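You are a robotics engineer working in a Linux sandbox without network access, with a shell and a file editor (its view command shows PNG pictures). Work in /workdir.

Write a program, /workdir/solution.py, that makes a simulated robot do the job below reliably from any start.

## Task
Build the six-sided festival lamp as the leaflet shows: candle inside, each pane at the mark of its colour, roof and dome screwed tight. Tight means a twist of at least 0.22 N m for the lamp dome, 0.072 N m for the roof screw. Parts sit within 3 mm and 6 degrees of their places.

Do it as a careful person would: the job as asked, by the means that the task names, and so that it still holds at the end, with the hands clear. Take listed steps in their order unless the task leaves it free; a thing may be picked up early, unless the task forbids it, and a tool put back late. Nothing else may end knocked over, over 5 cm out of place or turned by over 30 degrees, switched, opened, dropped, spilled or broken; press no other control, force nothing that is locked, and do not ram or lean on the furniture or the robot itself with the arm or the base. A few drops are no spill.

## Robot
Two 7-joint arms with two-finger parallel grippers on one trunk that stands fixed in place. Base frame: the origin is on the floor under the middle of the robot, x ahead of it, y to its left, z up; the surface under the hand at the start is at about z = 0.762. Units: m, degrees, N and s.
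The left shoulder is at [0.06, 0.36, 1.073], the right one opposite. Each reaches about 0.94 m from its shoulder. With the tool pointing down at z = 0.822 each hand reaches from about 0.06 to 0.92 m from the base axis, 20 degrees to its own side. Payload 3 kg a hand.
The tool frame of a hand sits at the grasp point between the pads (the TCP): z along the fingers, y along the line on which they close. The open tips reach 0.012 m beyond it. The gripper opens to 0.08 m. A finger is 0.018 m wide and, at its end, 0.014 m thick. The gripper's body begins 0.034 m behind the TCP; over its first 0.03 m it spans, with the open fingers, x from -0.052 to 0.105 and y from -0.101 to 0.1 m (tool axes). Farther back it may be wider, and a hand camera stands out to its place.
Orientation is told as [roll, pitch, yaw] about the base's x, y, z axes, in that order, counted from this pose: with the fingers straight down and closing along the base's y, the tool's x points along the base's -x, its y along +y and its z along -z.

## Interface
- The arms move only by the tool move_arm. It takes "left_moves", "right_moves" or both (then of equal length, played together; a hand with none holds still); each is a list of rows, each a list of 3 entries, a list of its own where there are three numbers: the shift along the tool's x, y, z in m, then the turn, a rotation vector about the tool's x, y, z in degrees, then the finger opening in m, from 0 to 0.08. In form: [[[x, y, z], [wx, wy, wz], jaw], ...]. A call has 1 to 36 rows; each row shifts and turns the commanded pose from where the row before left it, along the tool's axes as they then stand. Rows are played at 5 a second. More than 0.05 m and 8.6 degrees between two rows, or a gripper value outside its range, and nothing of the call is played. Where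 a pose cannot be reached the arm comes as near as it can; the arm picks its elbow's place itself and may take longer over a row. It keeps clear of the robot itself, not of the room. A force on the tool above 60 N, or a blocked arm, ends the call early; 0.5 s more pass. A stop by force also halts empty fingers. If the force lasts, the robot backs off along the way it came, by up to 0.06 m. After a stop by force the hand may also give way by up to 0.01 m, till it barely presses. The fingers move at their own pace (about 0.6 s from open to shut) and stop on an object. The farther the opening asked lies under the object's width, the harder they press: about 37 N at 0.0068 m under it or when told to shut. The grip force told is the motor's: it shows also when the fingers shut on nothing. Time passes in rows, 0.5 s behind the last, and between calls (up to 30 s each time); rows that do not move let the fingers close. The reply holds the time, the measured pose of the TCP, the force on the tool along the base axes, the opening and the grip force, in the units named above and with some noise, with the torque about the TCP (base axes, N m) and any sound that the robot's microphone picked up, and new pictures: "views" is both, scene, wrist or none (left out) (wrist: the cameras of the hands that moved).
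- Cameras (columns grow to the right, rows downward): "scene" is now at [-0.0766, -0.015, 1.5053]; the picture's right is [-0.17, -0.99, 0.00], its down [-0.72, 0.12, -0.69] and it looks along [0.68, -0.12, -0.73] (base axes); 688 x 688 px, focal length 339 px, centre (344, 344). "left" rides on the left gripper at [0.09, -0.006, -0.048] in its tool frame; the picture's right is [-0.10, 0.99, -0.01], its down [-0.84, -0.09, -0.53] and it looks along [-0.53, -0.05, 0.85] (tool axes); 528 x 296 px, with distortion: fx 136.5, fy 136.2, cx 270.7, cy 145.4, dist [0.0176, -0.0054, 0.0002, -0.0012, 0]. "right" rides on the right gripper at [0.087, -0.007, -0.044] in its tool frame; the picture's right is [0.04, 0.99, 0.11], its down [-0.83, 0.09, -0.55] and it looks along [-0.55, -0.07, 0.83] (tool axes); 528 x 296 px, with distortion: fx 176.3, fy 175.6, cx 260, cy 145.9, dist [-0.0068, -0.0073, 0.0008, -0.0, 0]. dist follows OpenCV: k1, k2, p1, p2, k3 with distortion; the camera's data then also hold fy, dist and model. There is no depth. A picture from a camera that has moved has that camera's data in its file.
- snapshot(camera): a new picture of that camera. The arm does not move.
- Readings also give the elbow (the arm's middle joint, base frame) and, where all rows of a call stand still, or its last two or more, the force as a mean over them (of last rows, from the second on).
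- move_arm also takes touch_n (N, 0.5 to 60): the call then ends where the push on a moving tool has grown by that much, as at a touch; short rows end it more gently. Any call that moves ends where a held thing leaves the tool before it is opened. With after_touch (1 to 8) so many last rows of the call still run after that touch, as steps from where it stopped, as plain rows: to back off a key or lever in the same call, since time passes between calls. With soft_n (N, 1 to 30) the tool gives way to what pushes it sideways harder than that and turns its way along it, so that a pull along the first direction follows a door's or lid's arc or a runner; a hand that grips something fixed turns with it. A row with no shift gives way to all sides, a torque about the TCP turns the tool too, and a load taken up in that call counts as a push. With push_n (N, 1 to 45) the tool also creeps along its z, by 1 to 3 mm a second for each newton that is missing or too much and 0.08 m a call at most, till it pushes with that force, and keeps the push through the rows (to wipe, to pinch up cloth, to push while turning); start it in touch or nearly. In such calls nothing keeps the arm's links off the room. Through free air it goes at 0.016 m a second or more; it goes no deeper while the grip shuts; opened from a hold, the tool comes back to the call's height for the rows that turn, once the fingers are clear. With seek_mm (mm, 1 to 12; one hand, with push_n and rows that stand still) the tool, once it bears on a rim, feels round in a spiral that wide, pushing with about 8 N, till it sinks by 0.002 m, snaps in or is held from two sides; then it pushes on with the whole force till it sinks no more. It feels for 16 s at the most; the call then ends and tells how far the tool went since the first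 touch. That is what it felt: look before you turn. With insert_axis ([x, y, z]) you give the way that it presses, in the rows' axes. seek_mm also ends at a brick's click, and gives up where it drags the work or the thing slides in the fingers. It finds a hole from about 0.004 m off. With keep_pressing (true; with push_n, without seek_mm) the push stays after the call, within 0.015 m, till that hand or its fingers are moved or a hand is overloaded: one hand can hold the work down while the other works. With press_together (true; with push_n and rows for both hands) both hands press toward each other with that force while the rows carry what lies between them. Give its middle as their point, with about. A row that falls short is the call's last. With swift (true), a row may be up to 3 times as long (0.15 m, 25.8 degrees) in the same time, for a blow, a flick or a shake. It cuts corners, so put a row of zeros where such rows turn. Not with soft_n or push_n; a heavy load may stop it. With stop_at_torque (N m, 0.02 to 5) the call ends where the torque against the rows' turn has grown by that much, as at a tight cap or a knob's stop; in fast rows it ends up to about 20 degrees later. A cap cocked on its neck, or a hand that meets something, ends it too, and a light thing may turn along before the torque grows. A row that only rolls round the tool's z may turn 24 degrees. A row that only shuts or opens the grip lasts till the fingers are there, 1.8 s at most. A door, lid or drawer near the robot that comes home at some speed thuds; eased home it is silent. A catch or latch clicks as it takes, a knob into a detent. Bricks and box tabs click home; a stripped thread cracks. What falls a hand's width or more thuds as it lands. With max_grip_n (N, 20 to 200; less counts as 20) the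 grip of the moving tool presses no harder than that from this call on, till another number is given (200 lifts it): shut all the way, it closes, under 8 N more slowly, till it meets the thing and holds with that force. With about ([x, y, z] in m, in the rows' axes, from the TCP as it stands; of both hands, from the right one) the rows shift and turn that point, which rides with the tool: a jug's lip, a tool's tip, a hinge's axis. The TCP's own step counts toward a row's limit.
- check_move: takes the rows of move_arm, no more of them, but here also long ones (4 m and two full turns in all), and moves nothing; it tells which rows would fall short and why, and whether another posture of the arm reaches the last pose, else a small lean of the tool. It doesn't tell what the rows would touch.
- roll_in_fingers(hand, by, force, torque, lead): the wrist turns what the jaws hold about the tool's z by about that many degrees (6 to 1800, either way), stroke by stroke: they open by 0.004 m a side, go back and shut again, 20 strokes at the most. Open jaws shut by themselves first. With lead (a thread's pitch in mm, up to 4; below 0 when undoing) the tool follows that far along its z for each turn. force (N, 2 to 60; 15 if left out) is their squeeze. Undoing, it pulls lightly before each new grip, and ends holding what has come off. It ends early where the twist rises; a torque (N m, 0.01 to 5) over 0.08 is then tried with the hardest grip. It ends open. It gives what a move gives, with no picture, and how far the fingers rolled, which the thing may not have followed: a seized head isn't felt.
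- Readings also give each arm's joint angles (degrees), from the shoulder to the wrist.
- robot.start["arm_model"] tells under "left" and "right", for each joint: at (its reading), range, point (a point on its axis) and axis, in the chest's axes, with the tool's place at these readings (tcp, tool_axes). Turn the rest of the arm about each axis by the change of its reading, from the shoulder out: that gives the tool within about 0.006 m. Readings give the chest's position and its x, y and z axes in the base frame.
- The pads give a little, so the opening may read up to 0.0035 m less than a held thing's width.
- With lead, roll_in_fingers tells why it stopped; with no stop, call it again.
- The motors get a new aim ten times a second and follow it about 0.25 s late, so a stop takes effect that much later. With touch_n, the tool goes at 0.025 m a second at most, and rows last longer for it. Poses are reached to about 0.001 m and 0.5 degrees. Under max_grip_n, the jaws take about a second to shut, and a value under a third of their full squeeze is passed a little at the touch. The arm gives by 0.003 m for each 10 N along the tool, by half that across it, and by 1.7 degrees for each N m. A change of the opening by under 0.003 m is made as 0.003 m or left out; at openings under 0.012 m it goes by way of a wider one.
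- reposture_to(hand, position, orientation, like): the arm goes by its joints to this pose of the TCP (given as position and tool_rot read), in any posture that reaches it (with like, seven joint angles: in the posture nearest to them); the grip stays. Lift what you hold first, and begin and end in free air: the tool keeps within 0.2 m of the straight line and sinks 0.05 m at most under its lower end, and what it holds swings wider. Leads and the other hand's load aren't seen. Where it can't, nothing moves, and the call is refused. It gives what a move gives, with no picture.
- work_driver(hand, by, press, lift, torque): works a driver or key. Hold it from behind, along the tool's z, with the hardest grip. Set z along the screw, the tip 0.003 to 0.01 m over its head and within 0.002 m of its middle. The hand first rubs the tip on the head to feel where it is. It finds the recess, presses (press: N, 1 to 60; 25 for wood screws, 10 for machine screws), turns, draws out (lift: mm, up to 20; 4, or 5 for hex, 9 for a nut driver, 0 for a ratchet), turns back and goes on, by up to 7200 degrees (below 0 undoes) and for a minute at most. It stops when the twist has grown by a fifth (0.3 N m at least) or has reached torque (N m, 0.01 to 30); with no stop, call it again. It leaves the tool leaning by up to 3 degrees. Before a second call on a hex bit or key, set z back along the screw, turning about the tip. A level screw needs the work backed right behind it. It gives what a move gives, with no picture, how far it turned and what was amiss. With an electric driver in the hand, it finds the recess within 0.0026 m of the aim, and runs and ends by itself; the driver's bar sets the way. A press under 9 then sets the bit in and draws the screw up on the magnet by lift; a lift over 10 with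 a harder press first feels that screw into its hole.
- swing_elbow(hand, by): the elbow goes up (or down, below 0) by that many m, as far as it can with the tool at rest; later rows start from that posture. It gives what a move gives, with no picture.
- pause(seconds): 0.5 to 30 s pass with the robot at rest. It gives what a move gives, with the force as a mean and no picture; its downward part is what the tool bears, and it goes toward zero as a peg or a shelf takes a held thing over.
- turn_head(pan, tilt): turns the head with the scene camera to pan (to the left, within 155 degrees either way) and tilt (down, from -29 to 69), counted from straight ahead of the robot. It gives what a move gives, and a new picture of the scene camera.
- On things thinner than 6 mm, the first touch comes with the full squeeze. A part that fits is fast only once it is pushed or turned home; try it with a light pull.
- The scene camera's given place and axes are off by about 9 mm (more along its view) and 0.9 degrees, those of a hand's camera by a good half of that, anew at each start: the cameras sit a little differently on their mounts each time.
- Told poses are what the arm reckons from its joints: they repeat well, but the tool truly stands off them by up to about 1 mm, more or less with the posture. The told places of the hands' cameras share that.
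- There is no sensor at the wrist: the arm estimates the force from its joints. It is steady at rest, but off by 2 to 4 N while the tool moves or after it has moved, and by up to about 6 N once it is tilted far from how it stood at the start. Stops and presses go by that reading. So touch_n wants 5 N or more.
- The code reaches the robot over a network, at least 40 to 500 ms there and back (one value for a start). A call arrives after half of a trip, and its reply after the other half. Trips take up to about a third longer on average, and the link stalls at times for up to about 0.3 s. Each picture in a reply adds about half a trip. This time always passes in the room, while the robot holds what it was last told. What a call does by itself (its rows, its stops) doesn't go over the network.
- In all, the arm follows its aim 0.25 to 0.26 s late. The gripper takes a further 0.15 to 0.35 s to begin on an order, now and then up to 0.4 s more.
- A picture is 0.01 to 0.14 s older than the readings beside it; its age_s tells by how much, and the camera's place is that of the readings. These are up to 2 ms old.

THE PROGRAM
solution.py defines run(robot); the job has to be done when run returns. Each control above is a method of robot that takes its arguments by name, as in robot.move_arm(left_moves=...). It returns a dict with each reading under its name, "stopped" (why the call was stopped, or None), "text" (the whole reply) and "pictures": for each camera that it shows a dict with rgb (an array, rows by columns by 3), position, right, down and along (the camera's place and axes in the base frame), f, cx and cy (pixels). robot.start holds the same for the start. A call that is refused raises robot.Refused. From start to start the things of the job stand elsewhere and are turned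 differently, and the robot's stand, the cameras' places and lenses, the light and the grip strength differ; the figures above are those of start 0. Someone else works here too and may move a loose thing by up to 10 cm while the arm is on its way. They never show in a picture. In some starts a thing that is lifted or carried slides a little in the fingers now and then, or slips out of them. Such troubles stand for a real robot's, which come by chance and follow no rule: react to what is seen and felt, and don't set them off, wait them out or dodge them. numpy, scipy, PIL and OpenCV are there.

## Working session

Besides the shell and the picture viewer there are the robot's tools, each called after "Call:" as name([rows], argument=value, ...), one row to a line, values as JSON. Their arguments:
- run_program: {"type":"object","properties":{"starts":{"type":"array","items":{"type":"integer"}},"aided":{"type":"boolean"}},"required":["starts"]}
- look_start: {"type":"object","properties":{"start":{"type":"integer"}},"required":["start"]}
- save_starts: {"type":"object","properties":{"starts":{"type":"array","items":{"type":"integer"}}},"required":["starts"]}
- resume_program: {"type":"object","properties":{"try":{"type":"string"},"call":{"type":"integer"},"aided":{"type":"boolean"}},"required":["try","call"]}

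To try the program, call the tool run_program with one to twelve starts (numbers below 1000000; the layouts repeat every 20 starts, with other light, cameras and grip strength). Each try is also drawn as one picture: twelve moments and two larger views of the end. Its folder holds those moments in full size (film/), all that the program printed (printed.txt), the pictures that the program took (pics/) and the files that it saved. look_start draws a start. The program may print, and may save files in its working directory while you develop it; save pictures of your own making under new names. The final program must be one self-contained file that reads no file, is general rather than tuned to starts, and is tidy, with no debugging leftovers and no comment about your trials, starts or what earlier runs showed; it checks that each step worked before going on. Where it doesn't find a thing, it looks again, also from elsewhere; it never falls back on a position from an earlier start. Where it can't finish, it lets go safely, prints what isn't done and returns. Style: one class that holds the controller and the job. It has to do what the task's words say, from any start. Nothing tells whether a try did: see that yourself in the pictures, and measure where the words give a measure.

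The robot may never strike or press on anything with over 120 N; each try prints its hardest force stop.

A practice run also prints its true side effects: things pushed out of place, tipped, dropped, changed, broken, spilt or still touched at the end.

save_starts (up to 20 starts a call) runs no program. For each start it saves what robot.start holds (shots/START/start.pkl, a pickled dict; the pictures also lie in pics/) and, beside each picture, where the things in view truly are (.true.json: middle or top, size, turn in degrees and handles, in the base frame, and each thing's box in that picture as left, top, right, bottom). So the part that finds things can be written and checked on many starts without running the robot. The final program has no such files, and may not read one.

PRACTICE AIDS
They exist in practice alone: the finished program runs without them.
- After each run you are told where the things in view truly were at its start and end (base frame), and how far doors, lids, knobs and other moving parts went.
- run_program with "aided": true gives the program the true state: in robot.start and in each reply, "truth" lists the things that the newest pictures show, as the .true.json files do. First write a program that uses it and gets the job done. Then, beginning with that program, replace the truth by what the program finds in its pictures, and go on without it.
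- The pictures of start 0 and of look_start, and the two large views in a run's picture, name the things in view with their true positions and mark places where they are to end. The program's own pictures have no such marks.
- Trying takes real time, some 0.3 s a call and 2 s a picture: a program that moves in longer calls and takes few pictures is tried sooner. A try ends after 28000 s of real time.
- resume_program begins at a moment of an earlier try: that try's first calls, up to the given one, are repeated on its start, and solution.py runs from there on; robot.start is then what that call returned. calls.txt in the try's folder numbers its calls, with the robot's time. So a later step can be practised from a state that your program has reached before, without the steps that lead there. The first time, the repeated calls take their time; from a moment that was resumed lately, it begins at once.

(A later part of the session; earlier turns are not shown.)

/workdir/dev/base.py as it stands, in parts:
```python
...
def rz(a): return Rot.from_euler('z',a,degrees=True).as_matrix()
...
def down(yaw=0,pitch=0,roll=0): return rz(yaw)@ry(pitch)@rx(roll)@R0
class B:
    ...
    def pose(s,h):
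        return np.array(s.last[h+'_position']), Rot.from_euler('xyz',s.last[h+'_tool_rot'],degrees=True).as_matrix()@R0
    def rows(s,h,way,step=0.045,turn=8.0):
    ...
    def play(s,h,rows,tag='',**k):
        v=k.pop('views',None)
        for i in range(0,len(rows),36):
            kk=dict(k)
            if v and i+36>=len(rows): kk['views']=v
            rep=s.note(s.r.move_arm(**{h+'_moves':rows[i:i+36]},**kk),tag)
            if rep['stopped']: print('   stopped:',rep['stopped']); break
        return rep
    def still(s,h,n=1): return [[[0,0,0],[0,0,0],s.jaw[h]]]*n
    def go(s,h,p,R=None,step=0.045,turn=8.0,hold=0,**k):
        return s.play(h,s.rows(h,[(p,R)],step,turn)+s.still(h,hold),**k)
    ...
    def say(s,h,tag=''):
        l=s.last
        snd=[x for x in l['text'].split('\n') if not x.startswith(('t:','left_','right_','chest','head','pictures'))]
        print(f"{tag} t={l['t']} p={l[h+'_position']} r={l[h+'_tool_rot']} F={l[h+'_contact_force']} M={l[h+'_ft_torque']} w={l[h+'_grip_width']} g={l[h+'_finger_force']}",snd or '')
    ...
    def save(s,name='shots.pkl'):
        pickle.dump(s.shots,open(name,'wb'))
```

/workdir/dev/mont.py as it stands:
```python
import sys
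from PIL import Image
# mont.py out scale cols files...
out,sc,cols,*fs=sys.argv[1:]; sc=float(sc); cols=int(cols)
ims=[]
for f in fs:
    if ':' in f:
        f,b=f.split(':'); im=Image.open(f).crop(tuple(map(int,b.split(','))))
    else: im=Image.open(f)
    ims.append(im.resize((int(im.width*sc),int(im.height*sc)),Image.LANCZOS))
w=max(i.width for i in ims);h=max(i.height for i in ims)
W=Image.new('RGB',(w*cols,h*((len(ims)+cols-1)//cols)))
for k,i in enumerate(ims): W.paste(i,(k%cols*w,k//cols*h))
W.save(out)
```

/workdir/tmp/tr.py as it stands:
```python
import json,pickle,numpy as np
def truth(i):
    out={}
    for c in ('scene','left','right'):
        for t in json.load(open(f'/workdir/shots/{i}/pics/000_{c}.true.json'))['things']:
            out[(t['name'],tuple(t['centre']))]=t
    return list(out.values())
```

View /workdir/tmp/a.png

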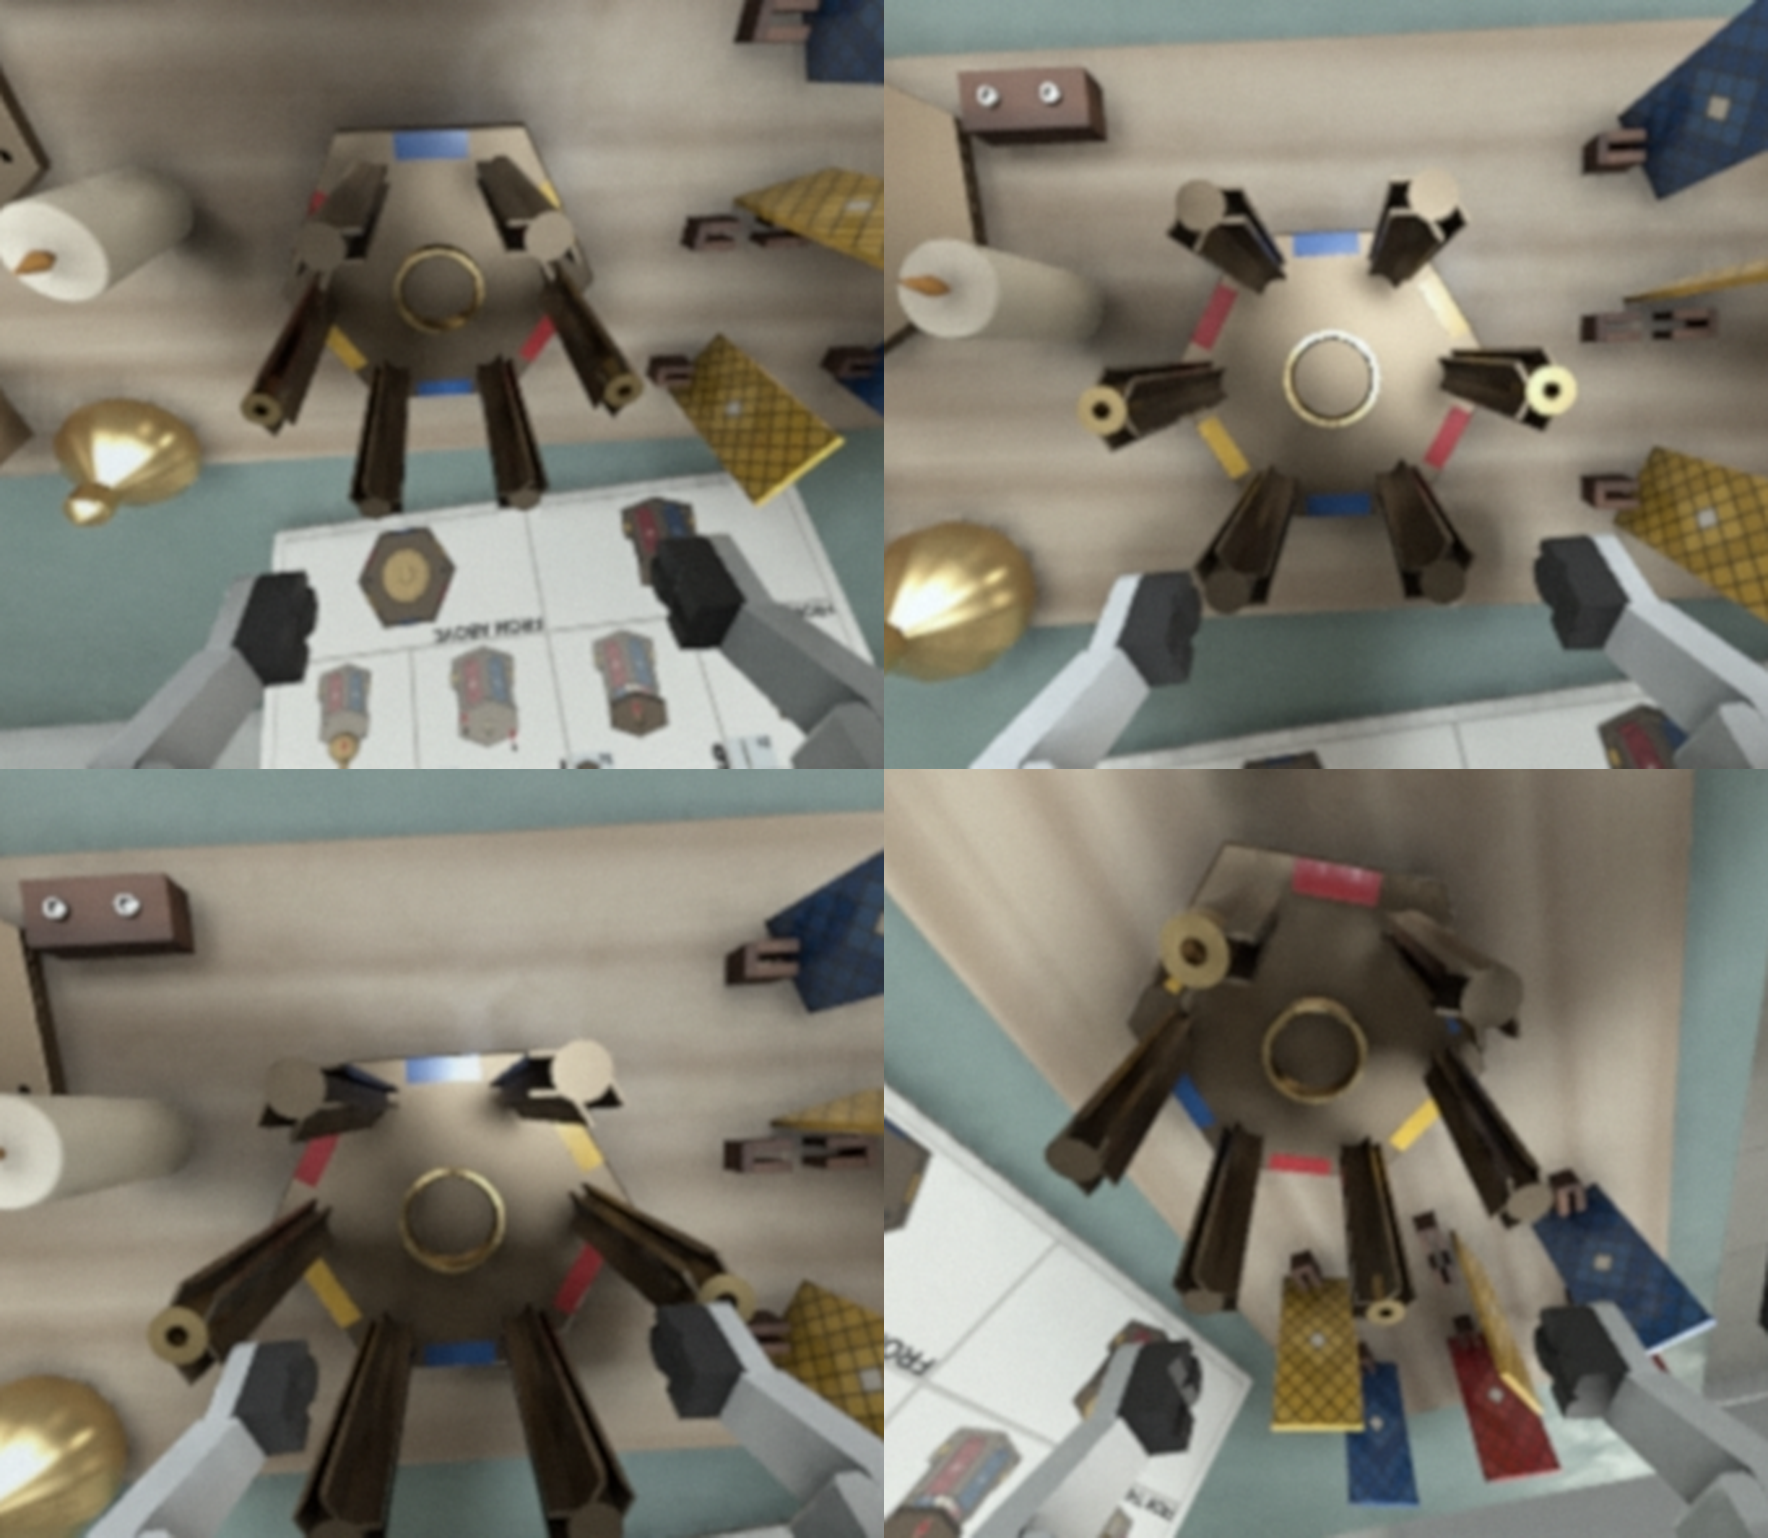

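View /workdir/tmp/b.png

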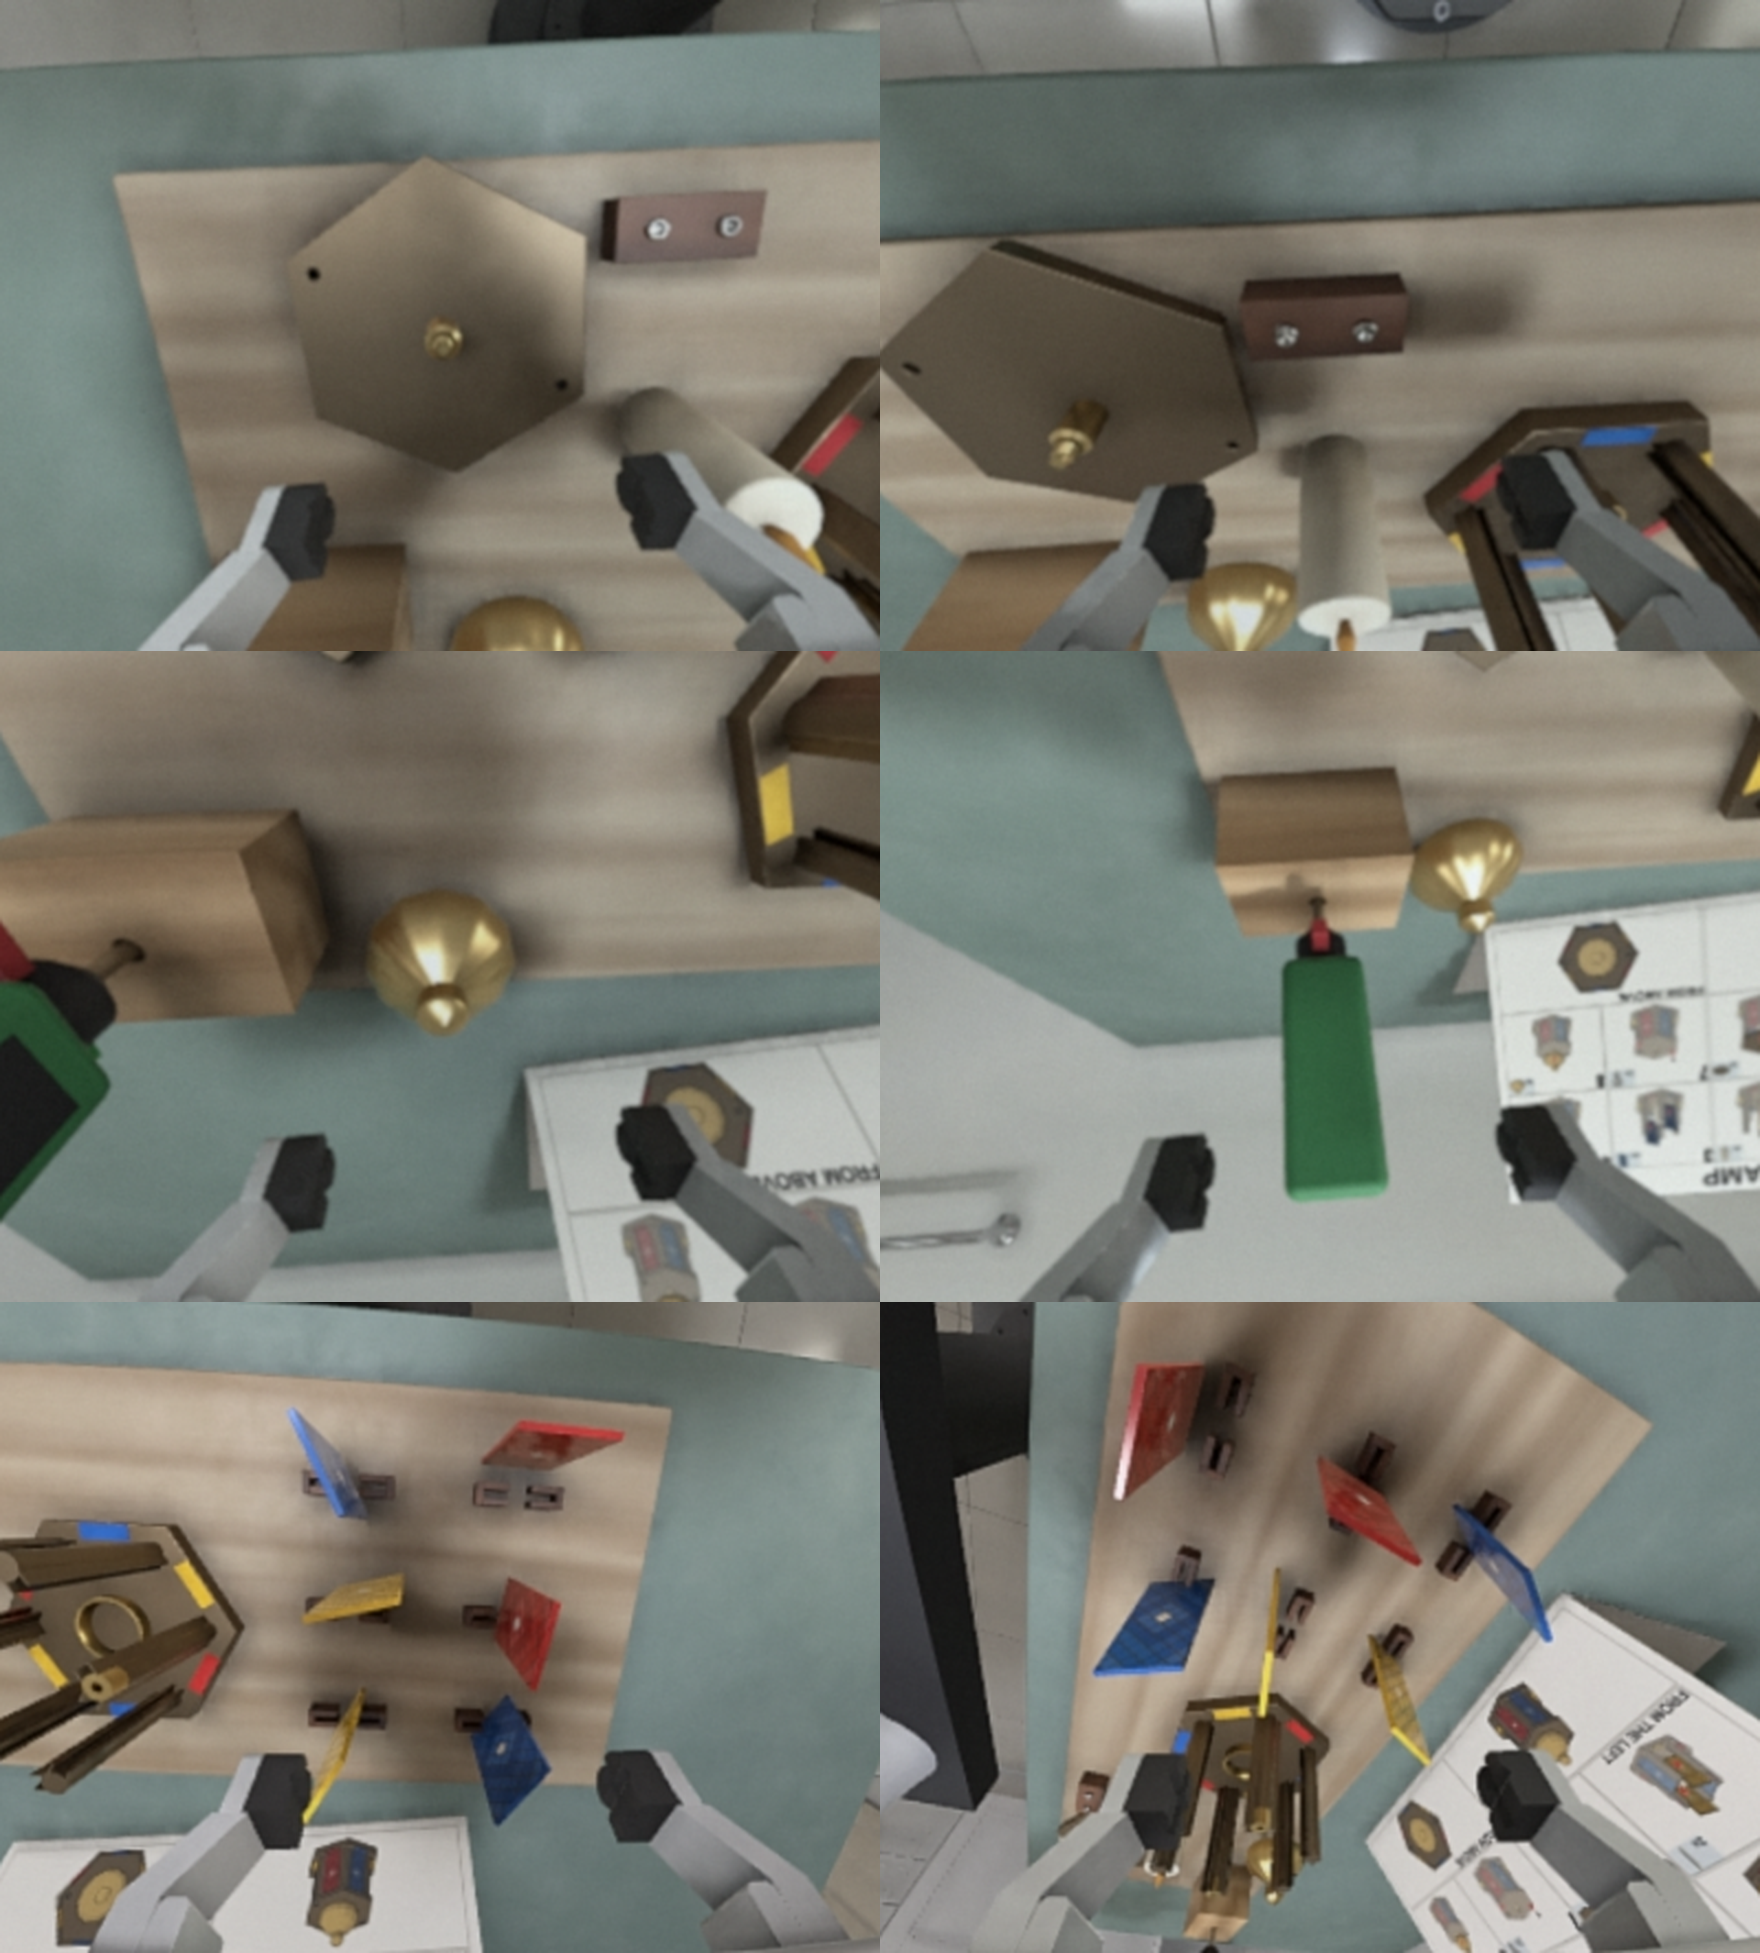

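```bash
cd /workdir
sed -i "s/'chest','head','pictures'/'chest','head','pictures','right joints','left joints'/" dev/base.py
cat > dev/e2.py <<'E'
def run(robot):
    b=B(robot); T=list(b.truth)
    g=lambda n:np.array([t for t in T if t['name']==n][0]['centre'])
    fr=g('lamp frame'); z0=fr[2]-0.061
    def at(h,p,yaw,pitch,tag,via=None):
        R=down(yaw,pitch); way=[(p,R)]
        if via:
            p0,_=b.pose(h); way=[([*p0[:2],max(via,p0[2])],None),([*p[:2],max(via,p[2])],R)]+way
        b.play(h,b.rows(h,way)+b.still(h,1),tag=tag,views='wrist'); b.say(h,tag)
    try:
        h='right'
        b.go('left',[0.45,0.4,z0+0.3])
        for yaw in (0,-60,-120,-60,0,60,120):
            k=len([s for s in b.shots if s['tag']=='frame'])
            if k<6 or k>=8 : at(h,np.r_[fr[:2],z0+0.145]+rz(yaw)@[0.02,0,0],yaw,0,'frame')
            if k<6 or k>=8 : at(h,np.r_[fr[:2],z0+0.15]+rz(yaw)@[0.04,0,0],yaw,30,'frame')
            else: at(h,np.r_[fr[:2],z0+0.19]+rz(yaw)@[-0.04,0,0],yaw,0,'frame')
        rf=g('lamp roof')
        at(h,np.r_[rf[:2],z0+0.10],0,0,'roof',via=z0+0.27)
        at(h,np.r_[rf[:2],z0+0.10]+[0.03,0,0],0,25,'roof')
        at(h,np.r_[rf[:2],z0+0.10],40,0,'roof')
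        at(h,np.r_[rf[:2],z0+0.06]+rz(40)@[-0.04,0,0],40,0,'roof')
        at(h,np.r_[rf[:2],z0+0.06]+rz(60)@[-0.04,0,0],60,-25,'roof')
        at(h,np.r_[fr[:2],z0+0.05]+[-0.17,-0.14,0],0,0,'screws',via=z0+0.15)
        dm=g('lamp dome')
        at(h,np.r_[dm[:2],z0+0.15]+[-0.03,0.03,0],0,0,'dome',via=z0+0.17)
        at(h,np.r_[dm[:2],z0+0.15]+[-0.03,0.03,0],0,-25,'dome')
        dr=g('electric cross screwdriver')
        at(h,np.r_[dr[:2],z0+0.27],0,0,'driver',via=z0+0.28)
        at(h,np.r_[dr[:2],z0+0.28]+[0.03,0,0],0,25,'driver')
        at(h,np.r_[dr[:2],z0+0.27]+[0,-0.05,0],90,0,'driver')
        at(h,np.r_[dr[:2],z0+0.18]+[0,-0.09,0],90,-40,'driver',via=z0+0.27)
        at(h,np.r_[dr[:2],z0+0.27]+[0,0.05,0],-90,0,'driver',via=z0+0.29)
    finally: b.save()
E
cat dev/base.py dev/e2.py > solution.py
```

```text
(no output)
```

Call:
run_program(starts=[14], aided=true)

```text
start 14: the program ran to its end; ended at 68 s after 26 calls; force stops 0; side effects: none; picture: runs/004_start14/film.png
truly, at the start (base frame, m): red mosaic pane middle [0.57, 0.097, 0.842], turned 170.0 degrees; blue mosaic pane middle [0.574, 0.216, 0.842], turned 17.0 degrees; yellow mosaic pane middle [0.494, 0.098, 0.842], turned -1.0 degrees; red mosaic pane middle [0.39, 0.103, 0.842], turned 15.0 degrees; blue mosaic pane middle [0.484, 0.219, 0.842], turned 167.0 degrees; yellow mosaic pane middle [0.404, 0.225, 0.842], turned 168.0 degrees; battery candle middle [0.402, -0.202, 0.838], turned 104.0 degrees; lamp roof middle [0.375, -0.369, 0.808], turned 145.0 degrees; roof screw middle [0.345, -0.196, 0.805], turned 113.0 degrees; roof screw middle [0.344, -0.226, 0.805], turned 66.0 degrees; lamp dome middle [0.532, -0.292, 0.825], turned 41.0 degrees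; electric cross screwdriver middle [0.547, -0.409, 0.949], turned -92.0 degrees; way bar (green end pushed in: it drives in; red: o middle [0.542, -0.408, 0.898], slid to 0.005 (shut -0.005, open 0.005); electric cross screwdriver shaft middle [0.548, -0.408, 0.845], turned to -0.0 degrees (shut 0.0, open 360.0); tool block middle [0.548, -0.408, 0.825], turned -92.0 degrees; lamp frame middle [0.494, -0.071, 0.851], turned -92.0 degrees
truly, at the end (base frame, m): red mosaic pane middle [0.57, 0.097, 0.842], turned 170.0 degrees; blue mosaic pane middle [0.574, 0.216, 0.842], turned 17.0 degrees; yellow mosaic pane middle [0.494, 0.098, 0.842], turned -1.0 degrees; red mosaic pane middle [0.39, 0.103, 0.842], turned 15.0 degrees; blue mosaic pane middle [0.484, 0.219, 0.842], turned 167.0 degrees; yellow mosaic pane middle [0.404, 0.225, 0.842], turned 168.0 degrees; battery candle middle [0.402, -0.202, 0.838], turned 104.0 degrees; lamp roof middle [0.375, -0.369, 0.808], turned 145.0 degrees; roof screw middle [0.344, -0.226, 0.805], turned 66.0 degrees; lamp dome middle [0.532, -0.292, 0.825], turned 41.0 degrees; electric cross screwdriver middle [0.547, -0.409, 0.949], turned -92.0 degrees; way bar (green end pushed in: it drives in; red: o middle [0.542, -0.408, 0.898], slid to 0.005 (shut -0.005, open 0.005); electric cross screwdriver shaft middle [0.548, -0.408, 0.845], turned to -0.0 degrees (shut 0.0, open 360.0); tool block middle [0.548, -0.408, 0.825], turned -92.0 degrees; lamp frame middle [0.494, -0.071, 0.851], turned -92.0 degrees; festival lamp leaflet middle [0.798, -0.095, 0.92], turned -98.0 degrees
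truly, parts that move: way bar (green end pushed in: it drives in; red: o slides from -5 (shut) to 5 (open) mm: 5 at the start, 5 to 5 on the way, 5 at the end; electric cross screwdriver shaft turns from 0 (shut) to 360 (open) degrees: -0 at the start, -0 to -0 on the way, -0 at the end
F=[-0.4, -0.4, -0.3] M=[0.02, -0.37, 0.03] w=0.0799 g=0.1 
frame t=22.8 p=[0.4541, -0.0713, 0.9806] r=[0.1, 0.2, 0.0] F=[0.0, 0.8, 0.6] M=[0.2, -0.08, -0.01] w=0.0799 g=0.1 
frame t=25.2 p=[0.5042, -0.0534, 0.9352] r=[0.0, -0.2, 60.1] F=[0.8, -1.1, -1.3] M=[0.18, -0.03, -0.21] w=0.0799 g=0.0 
frame t=26.9 p=[0.5141, -0.0368, 0.9401] r=[-0.1, 30.2, 60.0] F=[0.3, 1.0, 0.7] M=[0.08, -0.17, 0.02] w=0.0799 g=0.1 
frame t=29.5 p=[0.4839, -0.0529, 0.9347] r=[0.0, 0.0, 119.8] F=[-0.8, 1.6, 0.5] M=[0.04, -0.25, 0.04] w=0.0799 g=0.1 
frame t=31.1 p=[0.4736, -0.0368, 0.9405] r=[-0.3, 29.8, 119.8] F=[-0.3, -0.5, 0.9] M=[0.05, -0.23, -0.18] w=0.0799 g=0.1 
roof t=36.6 p=[0.3752, -0.369, 0.8916] r=[-0.2, 0.1, 0.0] F=[0.3, 0.4, -1.6] M=[-0.03, -0.01, 0.08] w=0.0799 g=0.1 
roof t=38.3 p=[0.4057, -0.3693, 0.8896] r=[0.0, 25.0, 0.2] F=[-0.5, 0.5, -0.3] M=[-0.03, -0.34, -0.12] w=0.0799 g=0.0 
roof t=40.3 p=[0.3746, -0.3686, 0.8905] r=[0.0, 0.1, 39.9] F=[-0.3, -0.9, -1.0] M=[0.1, -0.22, 0.01] w=0.0799 g=0.0 
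roof t=41.6 p=[0.3443, -0.3947, 0.8491] r=[-0.1, -0.1, 40.2] F=[0.7, 0.5, -0.3] M=[-0.08, 0.02, 0.01] w=0.0799 g=0.0 
roof t=43.2 p=[0.3556, -0.4041, 0.8504] r=[-0.4, -25.1, 59.9] F=[0.5, 0.3, 0.4] M=[0.06, -0.03, -0.04] w=0.0799 g=0.2 
screws t=45.9 p=[0.3365, -0.2882, 0.9405] r=[3.2, -9.7, 23.4] F=[-1.8, 0.5, -1.5] M=[0.13, -0.23, 0.01] w=0.0799 g=0.0 ["right hand out of reach, approached as far as the arm can: row 8 (row 8: the arm would meet the robot's body; short by 0.014 m and 4.0 degrees)"]
dome t=47.9 p=[0.502, -0.2628, 0.9404] r=[0.3, 0.1, 0.0] F=[-0.8, -0.8, -0.4] M=[0.05, -0.1, -0.05] w=0.0799 g=0.0 
dome t=49.5 p=[0.502, -0.262, 0.9394] r=[0.1, -25.0, 0.1] F=[-0.3, 0.0, 0.8] M=[0.07, -0.2, -0.02] w=0.0799 g=0.2 
driver t=52.0 p=[0.5465, -0.4082, 1.0612] r=[-0.4, -0.1, 0.2] F=[0.7, -0.2, -1.1] M=[0.2, 0.17, -0.05] w=0.0799 g=0.0 
driver t=53.6 p=[0.577, -0.4093, 1.0702] r=[0.1, 25.1, -0.1] F=[0.4, -1.3, -1.2] M=[0.25, 0.07, -0.13] w=0.0799 g=0.1 
driver t=56.9 p=[0.5469, -0.4589, 1.0597] r=[-0.2, 0.1, 90.0] F=[0.1, -0.4, 0.2] M=[0.07, -0.17, -0.02] w=0.0799 g=0.0 
driver t=59.7 p=[0.5466, -0.4986, 0.9695] r=[0.3, -40.2, 89.9] F=[0.2, -1.0, -0.4] M=[0.37, -0.07, 0.2] w=0.0799 g=0.1 
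driver t=68.3 p=[0.5468, -0.3637, 1.0807] r=[-2.6, -0.3, -98.4] F=[-0.4, -0.5, -1.7] M=[-0.01, -0.08, -0.04] w=0.0799 g=0.0 ['right hand out of reach, approached as far as the arm can: row 26 (row 26: joint 2, 7 at its end (1 is at the shoulder); short by 0.005 m and 8.0 degrees)']
```

```bash
cd /workdir && F=($(ls runs/004_start14/pics/*.png | grep -v 000_)); echo ${#F[@]}; A=(); for f in ${F[@]:0:6}; do A+=($f:70,0,470,296); done; python3 dev/mont.py tmp/a.png 2.2 2 ${A[@]}; A=(); for k in 13 15 16 18 19 20 21 22 23; do A+=(${F[$k]}:100,0,440,296); done; python3 dev/mont.py tmp/b.png 1.8 3 ${A[@]}
```

```text
25
```

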